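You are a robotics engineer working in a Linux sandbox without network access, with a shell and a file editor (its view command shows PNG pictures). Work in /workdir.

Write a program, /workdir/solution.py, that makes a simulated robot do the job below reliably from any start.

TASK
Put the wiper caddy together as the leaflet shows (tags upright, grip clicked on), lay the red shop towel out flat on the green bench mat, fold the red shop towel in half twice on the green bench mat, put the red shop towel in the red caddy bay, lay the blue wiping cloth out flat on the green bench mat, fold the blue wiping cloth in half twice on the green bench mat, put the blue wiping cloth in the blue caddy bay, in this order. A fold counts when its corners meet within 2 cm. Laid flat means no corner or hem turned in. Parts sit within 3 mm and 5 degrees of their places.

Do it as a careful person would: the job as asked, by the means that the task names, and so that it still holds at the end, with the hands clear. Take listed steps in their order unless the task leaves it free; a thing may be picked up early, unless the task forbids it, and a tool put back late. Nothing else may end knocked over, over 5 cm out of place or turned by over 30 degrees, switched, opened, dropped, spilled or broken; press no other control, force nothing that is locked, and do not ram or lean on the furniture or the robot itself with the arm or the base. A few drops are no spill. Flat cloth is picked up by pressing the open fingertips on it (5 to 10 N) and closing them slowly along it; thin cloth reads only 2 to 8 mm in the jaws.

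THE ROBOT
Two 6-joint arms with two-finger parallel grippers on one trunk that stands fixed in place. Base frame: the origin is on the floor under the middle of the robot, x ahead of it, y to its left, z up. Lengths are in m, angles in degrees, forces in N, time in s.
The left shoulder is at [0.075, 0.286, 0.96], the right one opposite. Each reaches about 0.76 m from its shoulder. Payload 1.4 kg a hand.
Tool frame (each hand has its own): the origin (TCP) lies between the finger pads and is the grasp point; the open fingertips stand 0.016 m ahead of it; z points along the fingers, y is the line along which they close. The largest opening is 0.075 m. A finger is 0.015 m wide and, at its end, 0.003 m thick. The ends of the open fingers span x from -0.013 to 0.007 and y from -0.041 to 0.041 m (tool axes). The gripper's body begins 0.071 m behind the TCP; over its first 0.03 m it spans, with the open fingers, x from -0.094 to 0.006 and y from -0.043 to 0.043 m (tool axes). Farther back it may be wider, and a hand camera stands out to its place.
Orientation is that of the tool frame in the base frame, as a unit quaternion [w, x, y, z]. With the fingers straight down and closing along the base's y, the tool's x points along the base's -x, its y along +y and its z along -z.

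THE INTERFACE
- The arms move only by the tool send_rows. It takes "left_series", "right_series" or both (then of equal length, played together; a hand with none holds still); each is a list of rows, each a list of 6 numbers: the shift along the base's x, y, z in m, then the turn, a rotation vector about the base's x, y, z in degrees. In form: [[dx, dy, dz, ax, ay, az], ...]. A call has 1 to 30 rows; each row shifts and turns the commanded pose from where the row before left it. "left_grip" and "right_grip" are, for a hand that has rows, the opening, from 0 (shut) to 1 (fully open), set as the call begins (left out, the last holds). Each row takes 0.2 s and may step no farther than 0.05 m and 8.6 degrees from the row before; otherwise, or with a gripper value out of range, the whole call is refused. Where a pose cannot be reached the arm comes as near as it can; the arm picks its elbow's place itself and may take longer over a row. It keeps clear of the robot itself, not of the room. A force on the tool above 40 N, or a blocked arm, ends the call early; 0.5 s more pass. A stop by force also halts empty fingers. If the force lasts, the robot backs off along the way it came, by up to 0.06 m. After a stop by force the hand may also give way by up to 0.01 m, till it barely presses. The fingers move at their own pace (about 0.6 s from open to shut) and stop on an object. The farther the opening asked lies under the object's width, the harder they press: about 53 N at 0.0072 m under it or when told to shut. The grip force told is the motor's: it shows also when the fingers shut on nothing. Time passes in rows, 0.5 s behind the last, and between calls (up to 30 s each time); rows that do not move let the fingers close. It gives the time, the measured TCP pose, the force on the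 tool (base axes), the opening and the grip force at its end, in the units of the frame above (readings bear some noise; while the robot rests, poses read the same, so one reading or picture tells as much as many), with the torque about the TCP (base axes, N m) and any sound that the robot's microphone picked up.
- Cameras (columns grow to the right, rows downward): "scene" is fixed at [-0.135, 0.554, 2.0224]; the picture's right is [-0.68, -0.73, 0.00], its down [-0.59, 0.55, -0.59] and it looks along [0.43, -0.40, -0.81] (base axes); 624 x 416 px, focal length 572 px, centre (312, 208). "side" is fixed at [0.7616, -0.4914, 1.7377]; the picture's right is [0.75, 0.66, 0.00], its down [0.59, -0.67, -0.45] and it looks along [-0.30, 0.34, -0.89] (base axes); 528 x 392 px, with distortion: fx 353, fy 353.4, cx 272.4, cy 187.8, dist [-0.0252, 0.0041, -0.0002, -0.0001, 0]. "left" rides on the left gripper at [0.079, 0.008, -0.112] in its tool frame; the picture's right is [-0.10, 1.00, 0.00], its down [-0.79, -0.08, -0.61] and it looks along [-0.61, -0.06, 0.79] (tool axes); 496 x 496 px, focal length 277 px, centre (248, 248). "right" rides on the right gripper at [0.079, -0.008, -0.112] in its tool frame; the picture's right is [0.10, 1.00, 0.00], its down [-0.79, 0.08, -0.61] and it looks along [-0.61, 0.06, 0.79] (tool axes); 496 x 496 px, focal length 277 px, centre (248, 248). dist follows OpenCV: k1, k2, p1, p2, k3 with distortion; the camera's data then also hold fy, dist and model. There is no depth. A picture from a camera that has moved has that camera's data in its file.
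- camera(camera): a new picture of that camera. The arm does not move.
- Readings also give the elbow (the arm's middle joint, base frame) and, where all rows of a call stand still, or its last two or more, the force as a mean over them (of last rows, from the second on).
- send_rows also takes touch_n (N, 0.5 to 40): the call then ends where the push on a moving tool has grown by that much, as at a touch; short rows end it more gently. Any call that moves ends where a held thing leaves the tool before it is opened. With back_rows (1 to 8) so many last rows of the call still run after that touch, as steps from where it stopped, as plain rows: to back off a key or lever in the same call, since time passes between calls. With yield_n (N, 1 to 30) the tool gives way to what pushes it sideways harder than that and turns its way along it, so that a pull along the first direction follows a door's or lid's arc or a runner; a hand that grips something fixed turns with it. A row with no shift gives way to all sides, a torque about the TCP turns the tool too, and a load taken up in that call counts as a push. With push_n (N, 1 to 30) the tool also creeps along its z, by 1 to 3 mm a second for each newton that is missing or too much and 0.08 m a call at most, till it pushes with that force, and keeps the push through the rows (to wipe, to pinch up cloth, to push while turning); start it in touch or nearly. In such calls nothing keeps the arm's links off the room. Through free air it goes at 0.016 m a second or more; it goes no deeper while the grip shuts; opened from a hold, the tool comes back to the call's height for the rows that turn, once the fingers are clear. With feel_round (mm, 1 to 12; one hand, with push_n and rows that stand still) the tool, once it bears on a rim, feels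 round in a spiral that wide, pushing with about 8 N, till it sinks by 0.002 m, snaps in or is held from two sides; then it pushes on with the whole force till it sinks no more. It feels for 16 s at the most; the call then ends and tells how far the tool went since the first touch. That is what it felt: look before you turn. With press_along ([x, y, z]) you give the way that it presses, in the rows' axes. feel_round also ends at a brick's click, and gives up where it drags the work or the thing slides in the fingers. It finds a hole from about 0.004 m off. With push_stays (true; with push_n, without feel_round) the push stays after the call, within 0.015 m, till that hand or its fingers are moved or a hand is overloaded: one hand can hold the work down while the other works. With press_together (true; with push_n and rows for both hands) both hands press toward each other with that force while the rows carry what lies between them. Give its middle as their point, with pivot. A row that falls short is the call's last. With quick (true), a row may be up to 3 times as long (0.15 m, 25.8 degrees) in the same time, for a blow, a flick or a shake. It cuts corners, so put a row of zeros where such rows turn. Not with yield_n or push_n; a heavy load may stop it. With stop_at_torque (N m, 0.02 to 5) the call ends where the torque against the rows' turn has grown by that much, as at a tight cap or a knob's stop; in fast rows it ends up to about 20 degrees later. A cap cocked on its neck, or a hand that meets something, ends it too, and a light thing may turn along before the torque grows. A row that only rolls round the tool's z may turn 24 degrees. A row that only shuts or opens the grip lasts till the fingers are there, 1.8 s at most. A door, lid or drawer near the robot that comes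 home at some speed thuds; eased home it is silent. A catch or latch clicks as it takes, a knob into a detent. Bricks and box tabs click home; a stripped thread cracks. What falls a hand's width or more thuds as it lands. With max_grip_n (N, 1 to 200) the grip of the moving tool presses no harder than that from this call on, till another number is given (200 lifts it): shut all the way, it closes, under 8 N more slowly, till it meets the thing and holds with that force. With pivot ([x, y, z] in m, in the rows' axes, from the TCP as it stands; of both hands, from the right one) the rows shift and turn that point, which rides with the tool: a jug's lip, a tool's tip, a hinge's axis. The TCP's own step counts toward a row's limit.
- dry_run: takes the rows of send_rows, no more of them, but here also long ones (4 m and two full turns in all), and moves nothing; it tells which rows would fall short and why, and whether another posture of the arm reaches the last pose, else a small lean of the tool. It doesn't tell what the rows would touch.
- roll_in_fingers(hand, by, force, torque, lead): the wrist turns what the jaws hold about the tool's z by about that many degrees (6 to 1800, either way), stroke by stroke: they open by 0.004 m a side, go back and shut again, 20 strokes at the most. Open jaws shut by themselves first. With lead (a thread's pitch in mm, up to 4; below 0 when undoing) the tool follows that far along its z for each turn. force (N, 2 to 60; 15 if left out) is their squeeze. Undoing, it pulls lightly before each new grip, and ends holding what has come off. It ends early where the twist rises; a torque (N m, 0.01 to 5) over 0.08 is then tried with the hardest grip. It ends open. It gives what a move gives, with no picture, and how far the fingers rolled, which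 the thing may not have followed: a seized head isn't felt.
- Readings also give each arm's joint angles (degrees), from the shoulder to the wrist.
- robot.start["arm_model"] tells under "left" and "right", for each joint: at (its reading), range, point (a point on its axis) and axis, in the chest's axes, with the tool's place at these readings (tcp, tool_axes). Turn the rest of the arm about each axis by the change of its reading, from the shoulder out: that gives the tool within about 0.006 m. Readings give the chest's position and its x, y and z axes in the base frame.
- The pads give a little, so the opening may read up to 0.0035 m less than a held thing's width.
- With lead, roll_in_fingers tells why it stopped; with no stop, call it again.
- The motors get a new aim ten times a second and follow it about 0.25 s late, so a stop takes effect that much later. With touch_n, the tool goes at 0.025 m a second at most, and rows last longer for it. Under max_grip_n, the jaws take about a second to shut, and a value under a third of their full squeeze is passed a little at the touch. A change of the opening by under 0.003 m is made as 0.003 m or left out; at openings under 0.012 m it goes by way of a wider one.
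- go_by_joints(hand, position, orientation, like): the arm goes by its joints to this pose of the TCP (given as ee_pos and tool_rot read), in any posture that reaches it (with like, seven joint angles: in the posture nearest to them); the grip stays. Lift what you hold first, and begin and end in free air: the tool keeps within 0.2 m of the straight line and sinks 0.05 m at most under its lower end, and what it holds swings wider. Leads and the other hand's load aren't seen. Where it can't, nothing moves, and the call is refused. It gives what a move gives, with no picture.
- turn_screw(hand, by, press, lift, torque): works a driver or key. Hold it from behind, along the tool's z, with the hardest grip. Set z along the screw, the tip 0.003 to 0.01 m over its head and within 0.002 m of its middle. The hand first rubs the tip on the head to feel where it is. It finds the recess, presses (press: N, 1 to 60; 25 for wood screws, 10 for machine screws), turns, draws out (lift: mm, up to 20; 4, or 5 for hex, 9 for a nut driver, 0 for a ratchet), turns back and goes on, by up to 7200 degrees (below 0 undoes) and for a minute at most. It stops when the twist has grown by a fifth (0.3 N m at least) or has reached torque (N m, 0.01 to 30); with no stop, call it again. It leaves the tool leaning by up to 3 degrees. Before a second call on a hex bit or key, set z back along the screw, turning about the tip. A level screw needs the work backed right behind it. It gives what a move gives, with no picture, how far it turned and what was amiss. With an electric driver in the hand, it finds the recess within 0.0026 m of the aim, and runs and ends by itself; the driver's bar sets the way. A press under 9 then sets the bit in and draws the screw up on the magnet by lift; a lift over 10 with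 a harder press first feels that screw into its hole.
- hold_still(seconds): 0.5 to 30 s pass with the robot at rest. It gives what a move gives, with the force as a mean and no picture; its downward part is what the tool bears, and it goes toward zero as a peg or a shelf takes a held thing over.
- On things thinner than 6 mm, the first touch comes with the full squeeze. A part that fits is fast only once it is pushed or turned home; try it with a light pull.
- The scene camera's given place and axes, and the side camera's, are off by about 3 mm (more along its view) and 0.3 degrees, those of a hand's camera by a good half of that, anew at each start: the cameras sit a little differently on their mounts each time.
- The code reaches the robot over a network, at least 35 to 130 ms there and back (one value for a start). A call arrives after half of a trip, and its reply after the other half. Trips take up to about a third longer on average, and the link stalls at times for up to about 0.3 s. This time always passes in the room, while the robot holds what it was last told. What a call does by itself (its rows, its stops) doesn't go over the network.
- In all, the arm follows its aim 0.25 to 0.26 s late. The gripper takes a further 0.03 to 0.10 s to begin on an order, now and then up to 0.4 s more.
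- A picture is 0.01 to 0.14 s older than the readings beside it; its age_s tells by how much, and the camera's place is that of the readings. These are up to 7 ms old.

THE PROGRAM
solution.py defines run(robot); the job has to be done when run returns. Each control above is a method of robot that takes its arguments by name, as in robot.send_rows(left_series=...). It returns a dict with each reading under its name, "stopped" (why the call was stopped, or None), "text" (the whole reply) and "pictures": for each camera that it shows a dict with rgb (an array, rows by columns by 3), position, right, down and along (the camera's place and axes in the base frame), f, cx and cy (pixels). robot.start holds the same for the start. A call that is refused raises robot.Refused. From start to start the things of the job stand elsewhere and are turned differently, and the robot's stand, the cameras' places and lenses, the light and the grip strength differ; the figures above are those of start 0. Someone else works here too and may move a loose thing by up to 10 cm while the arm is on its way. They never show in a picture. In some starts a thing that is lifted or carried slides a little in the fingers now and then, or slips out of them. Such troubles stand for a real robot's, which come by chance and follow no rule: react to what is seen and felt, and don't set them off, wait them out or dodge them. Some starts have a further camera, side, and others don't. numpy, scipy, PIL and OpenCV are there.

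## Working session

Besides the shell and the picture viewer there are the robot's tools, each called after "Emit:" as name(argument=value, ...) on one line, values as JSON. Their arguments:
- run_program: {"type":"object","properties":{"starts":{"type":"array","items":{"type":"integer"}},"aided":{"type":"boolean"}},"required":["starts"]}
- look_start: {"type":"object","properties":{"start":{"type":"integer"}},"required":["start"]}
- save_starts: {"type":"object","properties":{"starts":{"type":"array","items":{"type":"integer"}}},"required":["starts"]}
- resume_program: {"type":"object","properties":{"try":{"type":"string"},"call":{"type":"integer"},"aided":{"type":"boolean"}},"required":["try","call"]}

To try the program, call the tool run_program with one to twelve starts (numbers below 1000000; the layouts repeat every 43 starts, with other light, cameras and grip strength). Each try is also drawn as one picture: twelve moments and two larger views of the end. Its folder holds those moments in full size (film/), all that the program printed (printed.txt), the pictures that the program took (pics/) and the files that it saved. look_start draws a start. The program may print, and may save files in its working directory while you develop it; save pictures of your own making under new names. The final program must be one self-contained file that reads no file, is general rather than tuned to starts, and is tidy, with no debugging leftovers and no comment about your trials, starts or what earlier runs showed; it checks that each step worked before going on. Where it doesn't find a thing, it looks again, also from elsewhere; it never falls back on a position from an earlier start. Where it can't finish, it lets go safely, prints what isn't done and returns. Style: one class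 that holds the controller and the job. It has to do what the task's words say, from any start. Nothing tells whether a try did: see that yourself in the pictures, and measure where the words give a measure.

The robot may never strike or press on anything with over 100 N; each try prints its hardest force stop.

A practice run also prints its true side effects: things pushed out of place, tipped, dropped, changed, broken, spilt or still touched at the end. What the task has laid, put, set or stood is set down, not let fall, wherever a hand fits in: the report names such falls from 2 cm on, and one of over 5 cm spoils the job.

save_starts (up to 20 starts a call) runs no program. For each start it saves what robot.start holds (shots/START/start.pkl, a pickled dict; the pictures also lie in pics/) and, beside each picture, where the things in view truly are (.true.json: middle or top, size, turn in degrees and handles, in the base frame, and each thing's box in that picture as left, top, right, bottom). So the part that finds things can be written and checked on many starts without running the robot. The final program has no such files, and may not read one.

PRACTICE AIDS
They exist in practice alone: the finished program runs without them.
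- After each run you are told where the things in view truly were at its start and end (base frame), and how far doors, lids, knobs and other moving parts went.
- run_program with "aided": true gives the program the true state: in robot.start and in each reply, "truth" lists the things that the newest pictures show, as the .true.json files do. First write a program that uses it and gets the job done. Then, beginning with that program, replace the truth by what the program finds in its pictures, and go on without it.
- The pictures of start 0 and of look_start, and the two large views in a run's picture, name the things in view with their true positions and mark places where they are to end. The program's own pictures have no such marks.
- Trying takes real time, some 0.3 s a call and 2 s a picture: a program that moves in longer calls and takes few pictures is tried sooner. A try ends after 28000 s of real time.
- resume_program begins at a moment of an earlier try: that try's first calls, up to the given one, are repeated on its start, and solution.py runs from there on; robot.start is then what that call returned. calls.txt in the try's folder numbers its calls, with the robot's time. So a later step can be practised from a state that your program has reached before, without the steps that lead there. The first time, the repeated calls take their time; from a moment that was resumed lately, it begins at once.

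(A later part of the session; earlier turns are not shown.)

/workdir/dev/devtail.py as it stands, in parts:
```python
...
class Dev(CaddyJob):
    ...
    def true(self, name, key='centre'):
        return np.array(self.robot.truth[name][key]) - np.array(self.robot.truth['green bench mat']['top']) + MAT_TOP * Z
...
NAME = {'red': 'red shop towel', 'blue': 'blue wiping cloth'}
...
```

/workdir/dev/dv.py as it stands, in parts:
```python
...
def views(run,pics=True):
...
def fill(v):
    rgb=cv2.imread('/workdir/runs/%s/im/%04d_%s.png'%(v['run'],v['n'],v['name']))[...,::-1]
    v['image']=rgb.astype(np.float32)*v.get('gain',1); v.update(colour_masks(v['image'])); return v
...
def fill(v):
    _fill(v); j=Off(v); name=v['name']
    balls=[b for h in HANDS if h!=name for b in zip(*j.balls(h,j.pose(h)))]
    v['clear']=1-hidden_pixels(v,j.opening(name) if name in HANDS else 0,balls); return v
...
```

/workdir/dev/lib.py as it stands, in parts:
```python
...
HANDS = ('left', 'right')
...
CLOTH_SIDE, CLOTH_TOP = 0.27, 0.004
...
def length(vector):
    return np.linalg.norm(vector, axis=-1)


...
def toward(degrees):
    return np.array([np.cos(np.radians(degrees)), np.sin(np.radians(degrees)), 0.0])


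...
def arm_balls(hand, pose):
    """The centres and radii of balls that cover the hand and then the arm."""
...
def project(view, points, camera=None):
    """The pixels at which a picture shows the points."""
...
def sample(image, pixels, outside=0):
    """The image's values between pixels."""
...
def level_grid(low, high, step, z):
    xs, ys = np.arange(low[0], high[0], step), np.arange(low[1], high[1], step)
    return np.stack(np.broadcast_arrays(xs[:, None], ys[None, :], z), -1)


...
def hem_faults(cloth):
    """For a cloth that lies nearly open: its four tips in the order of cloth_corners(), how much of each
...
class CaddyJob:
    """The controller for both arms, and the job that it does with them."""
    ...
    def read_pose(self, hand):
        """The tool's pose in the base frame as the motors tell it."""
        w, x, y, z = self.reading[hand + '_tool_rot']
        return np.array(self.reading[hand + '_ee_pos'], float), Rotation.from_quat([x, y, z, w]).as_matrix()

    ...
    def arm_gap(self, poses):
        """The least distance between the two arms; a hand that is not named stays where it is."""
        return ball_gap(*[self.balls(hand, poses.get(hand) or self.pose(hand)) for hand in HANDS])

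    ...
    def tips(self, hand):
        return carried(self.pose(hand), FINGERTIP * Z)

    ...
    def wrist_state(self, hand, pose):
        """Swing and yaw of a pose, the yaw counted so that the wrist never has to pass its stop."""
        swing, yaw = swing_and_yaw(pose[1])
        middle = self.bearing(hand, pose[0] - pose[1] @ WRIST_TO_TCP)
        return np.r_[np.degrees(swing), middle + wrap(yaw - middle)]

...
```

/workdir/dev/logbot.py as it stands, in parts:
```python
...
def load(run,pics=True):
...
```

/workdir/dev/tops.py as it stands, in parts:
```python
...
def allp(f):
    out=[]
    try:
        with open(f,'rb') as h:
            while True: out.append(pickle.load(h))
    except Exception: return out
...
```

View /workdir/v/a.png

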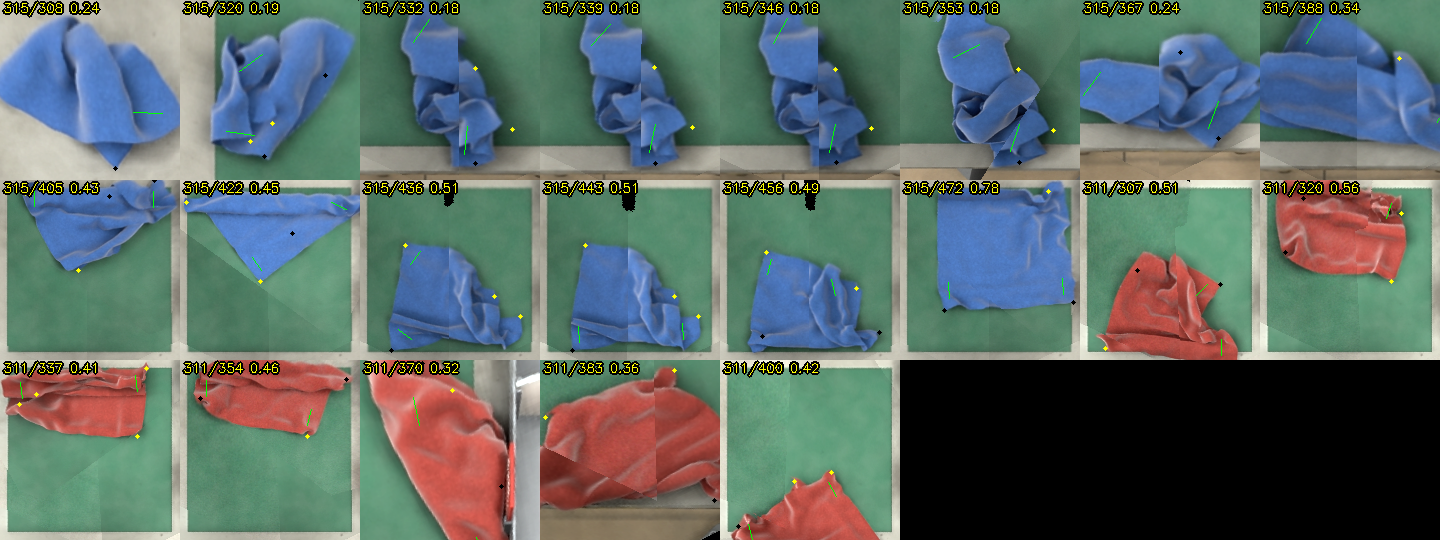

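```bash
cd /workdir; awk '$1=="TOP"&&$2==320{p=1} $1=="TOP"&&$2==337{p=0} $1=="TOP"&&$2==400{p=1} $1==420{p=0} p' runs/056_start311/dev.txt | grep -v "^HANG\|^###\|>>" | sed 's/{[^}]*}//; s/\.[0-9],/,/g; s/\.[0-9]\]/]/g; s/, /,/g' | cut -c1-170
```

```text
TOP 320 red 0.0431 0.56 [[207,248,150,260],[37,23,13,3],23] t=516
ACT lay 1
321 hover 21r 6s t=524 | l [160,82,35] e[-3,-2,-3] F[-2,0,0] op 36.0/0 | r [112,-80,32] e[-2,0,-2] F[1,0,-0] op 36.0/0  
322 press 10r 8s t=526 | l [162,87,17] e[12,-14,33] F[1,0,7] op 36.2/1 | r [114,-81,20] e[15,9,26] F[0,0,7] op 36.0/0  
323 nip 1r 11s t=528 | l [174,88,17] e[24,-13,33] F[4,-0,8] op 4.0/47 | r [106,-80,20] e[6,10,26] F[0,0,8] op 3.0/60  
324 pinch 4r 8s t=530 | l [163,86,46] e[-1,0,-8] F[-3,-0,0] op 4.0/48 | r [113,-81,47] e[-0,0,-3] F[-2,-0,-0] op 3.0/60  
325 follow 10r 13s t=533 | l [-70,79,303] e[-1,-5,-10] F[0,0,0] op 4.0/48 | r [-66,-80,314] e[-0,6,0] F[1,1,1] op 3.0/60  
326 follow 1r 4s t=534 | l [-70,91,313] e[-3,-5,-10] F[0,-1,-0] op 4.0/48 | r [-67,-91,313] e[-1,5,-0] F[-2,-0,-1] op 3.0/60  
327 follow 1r 3s t=534 | l [-67,97,320] e[-0,-11,-3] F[0,-3,0] op 4.0/48 | r [-64,-97,313] e[0,13,-1] F[1,4,1] op 3.0/60  
PINCH width 0.19 [0.004,0.003] 1 
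328 follow 16r 17s t=538 | l [128,90,39] e[3,-10,4] F[-2,-1,0] op 4.0/48 | r [137,-93,39] e[11,8,15] F[-3,-0,1] op 3.0/60  
NOWIPE
329 let_go 1r 5s t=539 | l [122,96,33] e[-2,-4,-0] F[-1,0,-0] op 30.0/0 | r [126,-99,25] e[0,2,0] F[-3,-1,-0] op 30.0/0  
330 let_go 2r 3s t=540 | l [122,96,110] e[-2,-4,-3] F[-2,1,-1] op 30.0/0 | r [127,-101,103] e[2,1,-1] F[4,1,0] op 30.0/0  
331 survey 11r 3s t=543 | l [-134,128,320] e[-4,-2,-9] F[0,-0,-0] op 0.0/46 | r [-127,-131,329] e[2,-0,-0] F[0,0,0] op 0.0/46  
ASTRAY [(np.int64(1),np.int64(156)),(np.int64(157),np.int64(0))] [1.9 2.9 0]
334 look left support 150 innov [ 0.6 -0.5  1] [-0.19 -0.2  -0.05] caddy [  39.4 -305] -0.06
335 look right support 171 innov [-0.3 -0.7 -0] [ 0.09  0.09 -0.09] caddy [  39.2 -304] 0.04
336 whole_cloth 8r 2s t=549 | r [38,-70,253] e[0,0,0] F[-2,-1,-1] op 0.0/46 | l [-173,421,245] e[-4,-2,-4] F[-0,-0,0] op 0.0/46  
337 look right support 83 innov [-0.5 -0.7  0] [-0.07  0.11 -0.03] caddy [  40.5 -304] 0.00
TOP 400 red 0.0314 0.42 [[93,265,226,247],[19,7,46,0],19] t=677
ACT lay 1
401 hover 18r 4s t=682 | l [-163,121,46] e[3,-2,11] F[-0,-0,0] op 36.0/0 | r [-80,-52,38] e[-1,-0,3] F[1,-0,0] op 36.0/0  
402 press 8r 6s t=684 | l [-167,123,20] e[13,-9,17] F[-0,1,13] op 35.7/0 | r [-79,-53,20] e[10,12,19] F[0,0,10] op 36.0/0  
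403 nip 1r 14s t=690 | l [-163,124,20] e[17,-8,16] F[-0,1,9] op 5.5/7 | r [-78,-53,20] e[11,12,19] F[-0,0,9] op 3.5/9  
404 pinch 3r 4s t=691 | l [-165,123,59] e[2,0,8] F[0,-0,-0] op 2.5/60 | r [-81,-56,48] e[-3,-4,-3] F[0,0,-0] op 2.2/60  
405 follow 8r 8s t=694 | l [-67,98,319] e[-0,-1,4] F[0,0,0] op 2.5/60 | r [-67,-99,312] e[-2,-2,-2] F[-2,-1,-2] op 2.2/60  
406 follow 1r 2s t=694 | l [-63,111,315] e[2,-1,5] F[1,-0,1] op 2.5/60 | r [-63,-108,313] e[0,0,-2] F[-0,-1,-1] op 2.2/60  
407 follow 1r 3s t=695 | l [-65,117,316] e[1,-7,6] F[0,-1,0] op 2.5/60 | r [-65,-116,314] e[-2,5,-2] F[1,2,2] op 2.2/60  
408 follow 1r 2s t=696 | l [-62,120,317] e[3,-16,7] F[1,-3,0] op 2.5/60 | r [-64,-117,314] e[-1,16,-1] F[0,3,0] op 2.2/60  
PINCH width 0.229 [0.0025,0.0022] 1 
409 follow 16r 11s t=700 | l [121,119,21] e[-3,-5,1] F[1,-2,-1] op 2.5/60 | r [132,-116,33] e[5,5,7] F[1,2,1] op 2.2/60  
410 press 6r 7s t=702 | l [101,120,2] e[-20,-6,-3] F[-1,0,0] op 2.5/60 | r [130,-111,27] e[18,13,27] F[0,0,1] op 2.2/60  STOP stopped in row 6 (left hand): the arm was bl
411 unpinch 1r 12s t=708 | l [130,111,22] e[28,-8,17] F[2,-1,5] op 39.5/0 | r [127,-114,23] e[-3,-2,-4] F[0,-0,0] op 40.3/0  
412 lift_off 4r 4s t=710 | l [143,108,100] e[13,-3,16] F[-4,0,0] op 39.5/0 | r [123,-116,76] e[-3,-2,-7] F[0,-0,-0] op 40.3/0  STOP stopped in row 4 (left hand): the arm 
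413 survey 12r 3s t=713 | l [-134,131,311] e[-4,0,-18] F[0,-0,-0] op 0.0/46 | r [-130,-130,329] e[-0,0,-0] F[-0,-0,-0] op 0.0/44  STOP stopped in row 12 (left hand): the 
414 look left support 2 innov [-1.5  0.5 -2] [0.23 0.31 0.06] caddy [  39.6 -304] 0.01
415 look right support 174 innov [-0.2 -0.7  0] [ 0.04  0.15 -0.02] caddy [  39.2 -304] 0.03
416 whole_cloth 9r 2s t=716 | l [-127,314,275] e[-2,-1,1] F[-0,0,-1] op 0.0/46 | r [-169,-449,251] e[-1,0,1] F[-0,0,-0] op 0.0/44  
417 look left support 109 innov [-0.9  0.4 -0] [0.02 0.12 0.09] caddy [  39.2 -304] 0.03
418 whole_cloth 5r 2s t=718 | l [63,315,263] e[-5,0,5] F[-2,-0,-0] op 0.0/45 | r [-169,-449,250] e[-1,0,1] F[0,0,0] op 0.0/44  
419 look left support 34 innov [2.3 0.4 3. ] [ 0.01 -0.83  0.02] caddy [  39.2 -304] 0.03
```

```bash
cd /workdir/dev; cat > t66.py <<'E'
from tops import *
import glob,re
for d in sorted(glob.glob('/workdir/runs/05[056]_start*')):
    R={e[0]:e for e in load(d,False)}; sts=sorted(glob.glob(d+'/st/*.pkl'))
    try: P=allp(d+'/plans.pkl')
    except Exception: continue
    j=CaddyJob.__new__(CaddyJob); j.__dict__.update(pickle.load(open(sts[-1],'rb')))
    for n,p in P:
        if len(p)<2 or n+1 not in R or p['left'][0][1]-p['right'][0][1]>0.12 and 'other arm' not in R[n+1][3].get('text',''): continue
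        bad='other arm' in R[n+1][3].get('text','')
        if d[14:17]!='056' and not bad: continue
        j.reading=R[n+1][3]; a,b=[arm_balls(h,j.read_pose(h)) for h in HANDS]; G=length(a[0][:,None]-b[0][None])-a[1][:,None]-b[1][None]
        print(d[-3:],n,'BAD' if bad else 'ok ','plan gap %.3f now %.3f'%(j.arm_gap(p),G.min()),tuple(map(int,np.unravel_index(G.argmin(),G.shape))),[((p[h][0][:2]*1000).round().astype(int).tolist(),int(j.wrist_state(h,p[h])[3])) for h in HANDS])
E
python3 t66.py
```

```text
197 269 BAD plan gap 0.033 now 0.007 (10, 17) [([-109, 135], -79), ([138, 134], -79)]
197 269 BAD plan gap 0.042 now 0.007 (10, 17) [([115, 137], -88), ([120, -107], 91)]
199 236 BAD plan gap 0.027 now -0.003 (9, 10) [([80, 93], 79), ([-144, 82], 0)]
199 236 BAD plan gap 0.055 now -0.003 (9, 10) [([58, 89], -79), ([101, -141], 100)]
199 421 BAD plan gap 0.037 now -0.011 (11, 17) [([-29, -80], -167), ([115, -81], -17)]
200 299 BAD plan gap 0.017 now 0.009 (10, 9) [([-139, -79], 0), ([77, -95], -79)]
200 299 BAD plan gap 0.030 now 0.009 (10, 9) [([84, 145], -96), ([56, -90], 83)]
202 449 BAD plan gap 0.032 now -0.002 (9, 10) [([123, 121], 79), ([-124, 134], -39)]
202 449 BAD plan gap 0.038 now -0.002 (9, 10) [([101, 119], -91), ([95, -123], 88)]
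219 502 BAD plan gap 0.038 now 0.019 (9, 10) [([76, 128], 79), ([-133, 124], -39)]
219 502 BAD plan gap 0.049 now 0.019 (9, 10) [([-112, 126], -89), ([-112, -119], 90)]
226 371 BAD plan gap 0.091 now 0.012 (9, 10) [([126, 147], 79), ([-118, 128], -59)]
226 371 BAD plan gap 0.031 now 0.012 (9, 10) [([-98, 131], -84), ([-76, -113], 95)]
226 642 BAD plan gap 0.036 now 0.008 (10, 14) [([-110, 114], -79), ([129, 115], -79)]
226 642 BAD plan gap 0.037 now 0.008 (10, 14) [([107, 120], -84), ([130, -119], -84)]
259 255 BAD plan gap 0.042 now -0.008 (9, 10) [([37, -14], 58), ([-144, -61], 43)]
279 99 BAD plan gap 0.038 now 0.012 (9, 10) [([41, 58], 50), ([-156, 75], -24)]
279 106 BAD plan gap 0.035 now -0.013 (9, 10) [([51, -32], 57), ([-150, -80], 27)]
305 187 ok  plan gap 0.033 now 0.028 (9, 4) [([73, 69], 70), ([35, -49], 70)]
305 215 ok  plan gap 0.067 now 0.053 (9, 10) [([74, -17], 71), ([-77, -101], 26)]
305 258 ok  plan gap 0.032 now 0.019 (11, 18) [([-100, -64], -161), ([21, -59], 48)]
305 275 ok  plan gap 0.031 now 0.060 (9, 10) [([34, 110], 22), ([-113, 137], 172)]
305 305 ok  plan gap 0.045 now 0.048 (4, 9) [([-144, 105], -62), ([-22, 18], -32)]
307 226 ok  plan gap 0.031 now 0.164 (11, 10) [([128, 97], 8), ([-52, 71], 173)]
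307 277 ok  plan gap 0.027 now 0.014 (11, 13) [([-108, -108], 39), ([134, -116], 59)]
308 187 ok  plan gap 0.038 now 0.028 (9, 5) [([85, 0], 71), ([-3, -20], 11)]
308 253 ok  plan gap 0.029 now 0.018 (14, 11) [([152, 135], 99), ([-94, 146], -39)]
308 410 ok  plan gap 0.032 now 0.024 (9, 5) [([-26, 10], 35), ([-158, -106], 65)]
308 446 ok  plan gap 0.048 now 0.028 (12, 10) [([125, 124], 79), ([-106, 124], -39)]
310 216 ok  plan gap 0.043 now 0.037 (4, 4) [([3, -94], -37), ([124, -179], 82)]
310 232 ok  plan gap 0.032 now 0.028 (9, 5) [([120, 96], 84), ([-17, -14], 39)]
310 336 ok  plan gap 0.031 now 0.031 (9, 5) [([41, 125], 35), ([-81, 37], 35)]
310 353 ok  plan gap 0.042 now 0.041 (9, 5) [([54, 76], 53), ([-39, -1], 38)]
310 654 ok  plan gap 0.041 now 0.041 (17, 11) [([119, 130], 79), ([-129, 131], -39)]
310 662 ok  plan gap 0.031 now 0.031 (11, 13) [([-152, -111], 39), ([89, -114], 19)]
311 276 ok  plan gap 0.035 now 0.044 (9, 5) [([-5, 178], 36), ([-107, 103], 36)]
311 294 ok  plan gap 0.042 now 0.007 (10, 9) [([13, 40], -41), ([132, -77], -86)]
311 307 ok  plan gap 0.033 now 0.040 (13, 10) [([-41, -64], 45), ([-157, -105], 90)]
311 370 ok  plan gap 0.034 now 0.057 (11, 10) [([40, -94], -77), ([-113, -175], 102)]
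311 460 ok  plan gap 0.038 now 0.024 (13, 10) [([146, 125], 99), ([-97, 127], -19)]
311 540 ok  plan gap 0.032 now 0.012 (4, 9) [([-12, -36], -19), ([117, -86], -79)]
311 552 ok  plan gap 0.037 now 0.045 (13, 10) [([6, -35], 52), ([-144, -63], 52)]
312 188 ok  plan gap 0.039 now 0.043 (9, 4) [([18, 153], 67), ([-27, 59], 67)]
312 571 ok  plan gap 0.031 now 0.020 (11, 18) [([-32, 33], -161), ([67, 45], -56)]
312 583 ok  plan gap 0.030 now 0.031 (10, 9) [([-83, 26], -37), ([43, -73], -82)]
312 625 ok  plan gap 0.044 now 0.028 (9, 10) [([143, 110], 87), ([11, 33], 27)]
312 638 ok  plan gap 0.038 now 0.038 (4, 9) [([9, 44], -54), ([82, -63], -54)]
313 196 ok  plan gap 0.042 now 0.027 (9, 10) [([-8, 82], 53), ([-77, -3], 53)]
313 479 ok  plan gap 0.037 now 0.025 (10, 7) [([-105, -107], 39), ([125, -117], 39)]
313 545 ok  plan gap 0.036 now 0.025 (11, 13) [([-116, -104], 39), ([119, -118], 59)]
313 645 ok  plan gap 0.035 now 0.027 (10, 7) [([-104, -106], 39), ([126, -113], 39)]
314 186 ok  plan gap 0.032 now 0.023 (9, 9) [([-55, 4], -165), ([74, 6], -15)]
314 252 ok  plan gap 0.034 now 0.027 (11, 17) [([-77, -100], 0), ([130, -101], 0)]
314 388 ok  plan gap 0.034 now 0.037 (9, 4) [([30, -3], 68), ([-74, -58], 8)]
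314 417 BAD plan gap 0.034 now 0.005 (10, 9) [([-144, -72], 31), ([46, -66], -43)]
315 185 ok  plan gap 0.033 now 0.020 (11, 17) [([-11, -19], -159), ([82, -7], 80)]
315 320 ok  plan gap 0.034 now 0.034 (8, 9) [([46, 122], 36), ([-38, 137], 171)]
315 332 BAD plan gap 0.032 now 0.006 (9, 10) [([-36, 46], 54), ([-159, -6], 84)]
315 339 BAD plan gap 0.030 now -0.007 (9, 10) [([-39, 48], 47), ([-157, -11], 77)]
315 346 BAD plan gap 0.031 now 0.005 (9, 10) [([-37, 46], 62), ([-158, -16], 77)]
315 353 ok  plan gap 0.045 now 0.046 (9, 10) [([-55, 44], 26), ([-161, -21], 71)]
315 436 BAD plan gap 0.030 now 0.001 (9, 10) [([23, 70], 51), ([-132, 88], -38)]
321 180 ok  plan gap 0.044 now 0.048 (4, 9) [([-24, 48], -37), ([68, -15], -67)]
321 327 ok  plan gap 0.032 now 0.019 (9, 4) [([43, 20], 50), ([-25, -65], 50)]
321 376 ok  plan gap 0.030 now 0.016 (13, 11) [([114, 131], 39), ([-128, 134], -39)]
323 373 ok  plan gap 0.040 now 0.033 (9, 4) [([-67, 142], 90), ([-66, 27], 90)]
323 570 ok  plan gap 0.031 now 0.162 (10, 11) [([1, -87], -161), ([162, -75], 18)]
323 584 ok  plan gap 0.031 now 0.046 (10, 9) [([-156, 49], -47), ([25, -67], -47)]
323 613 ok  plan gap 0.036 now 0.036 (11, 17) [([-152, -95], 41), ([48, -109], -33)]
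324 182 ok  plan gap 0.032 now 0.017 (5, 9) [([-3, 74], -40), ([66, 7], -70)]
324 194 ok  plan gap 0.031 now 0.036 (10, 9) [([-71, 76], -46), ([19, -21], -46)]
324 211 ok  plan gap 0.030 now 0.032 (5, 9) [([8, 14], -34), ([145, -78], 10)]
324 443 ok  plan gap 0.032 now 0.148 (11, 10) [([153, 84], -16), ([-5, 91], 163)]
```

```bash
cd /workdir/dev; cat > t64.py <<'E'
from tops import *
import glob
R=[]
def tip_height(views,colour,tip,outward):
    grid=level_grid(tip-0.03,tip+0.03,0.0005,CLOTH_TOP).reshape(-1,3); seen=[];slopes=[]
    for view in views:
        points=grid[sample(view[colour].astype(np.float32),project(view,grid))>0.5]
        if not len(points): return np.nan
        out=points@outward; seen.append(points[out>out.max()-0.002].mean(0)); sight=seen[-1]-view['camera'][0]; slopes.append(sight/-sight[2])
    d=slopes[1]-slopes[0]
    return CLOTH_TOP+(seen[1]-seen[0])@d/(d@d)
for d in sorted(glob.glob('/workdir/runs/05[56]_start*')):
    run=d.split('/')[-1]; V=views(run,False)
    for n,c in allp(d+'/cloths.pkl'):
        nm=NAME[c['colour']]
        if c['area']<0.0715 or nm not in V[n]['truth']: continue
        P=true(V[n],nm,'own_corners'); tips,blunt,short,dent=hem_faults(c)
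        vs=[fill(dict(V[m])) for m in c['ns'][:2]]
        for k in range(4):
            p=P[np.argmax(P@toward(45+90*k))]; clear=min(sample(v['clear'],project(v,p)) for v in vs)
            R.append([int(run[-3:]),n,k,p[2]*1000,1000*tip_height(vs,c['colour'],tips[k],toward(45+90*k)),clear,blunt[k]*1000])
R=np.array(R); np.save('t64.npy',R)
for k in range(4):
  for lo,hi in ((0,6),(6,11),(11,15),(15,40)):
    m=(R[:,2]==k)&(R[:,3]>=lo)&(R[:,3]<hi); u=m&(R[:,5]>0)
    if u.sum(): print(k,lo,hi,m.sum(),u.sum(),'est',np.percentile(R[u,4],[0,10,50,90,100]).round(1))
E
python3 t64.py
```

```text
0 0 6 89 89 est [ 1.3  2.8  5.2 12.3 26. ]
0 6 11 59 59 est [ 5.1  6.3  7.9  9.5 11.3]
0 11 15 5 5 est [ 8.9  9.  11.1 12.7 12.8]
0 15 40 2 2 est [ 9.3  9.7 11.2 12.8 13.2]
1 0 6 109 100 est [-3.8  3.2  4.7  9.3 17.5]
1 6 11 19 18 est [ 5.6  5.9  7.   7.9 19.3]
1 11 15 15 15 est [ 6.5  7.2  8.1 10.3 13.9]
1 15 40 12 12 est [ 3.9  8.6  9.6 14.4 15.2]
2 0 6 92 86 est [-0.6  3.4  4.5  6.2 11.1]
2 6 11 22 22 est [ 5.4  5.6  7.1  9.1 16.3]
2 11 15 8 7 est [ 5.9  7.8  9.9 11.8 11.9]
2 15 40 33 30 est [ 0.9  3.4  6.4 10.8 13.6]
3 0 6 112 112 est [ 1.2  3.   4.9  7.4 24.6]
3 6 11 17 16 est [4.5 6.  7.8 9.7 9.9]
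3 11 15 15 15 est [ 9.2 10.  11.  12.4 12.9]
3 15 40 11 11 est [12.2 12.6 13.6 15.8 16.4]
```

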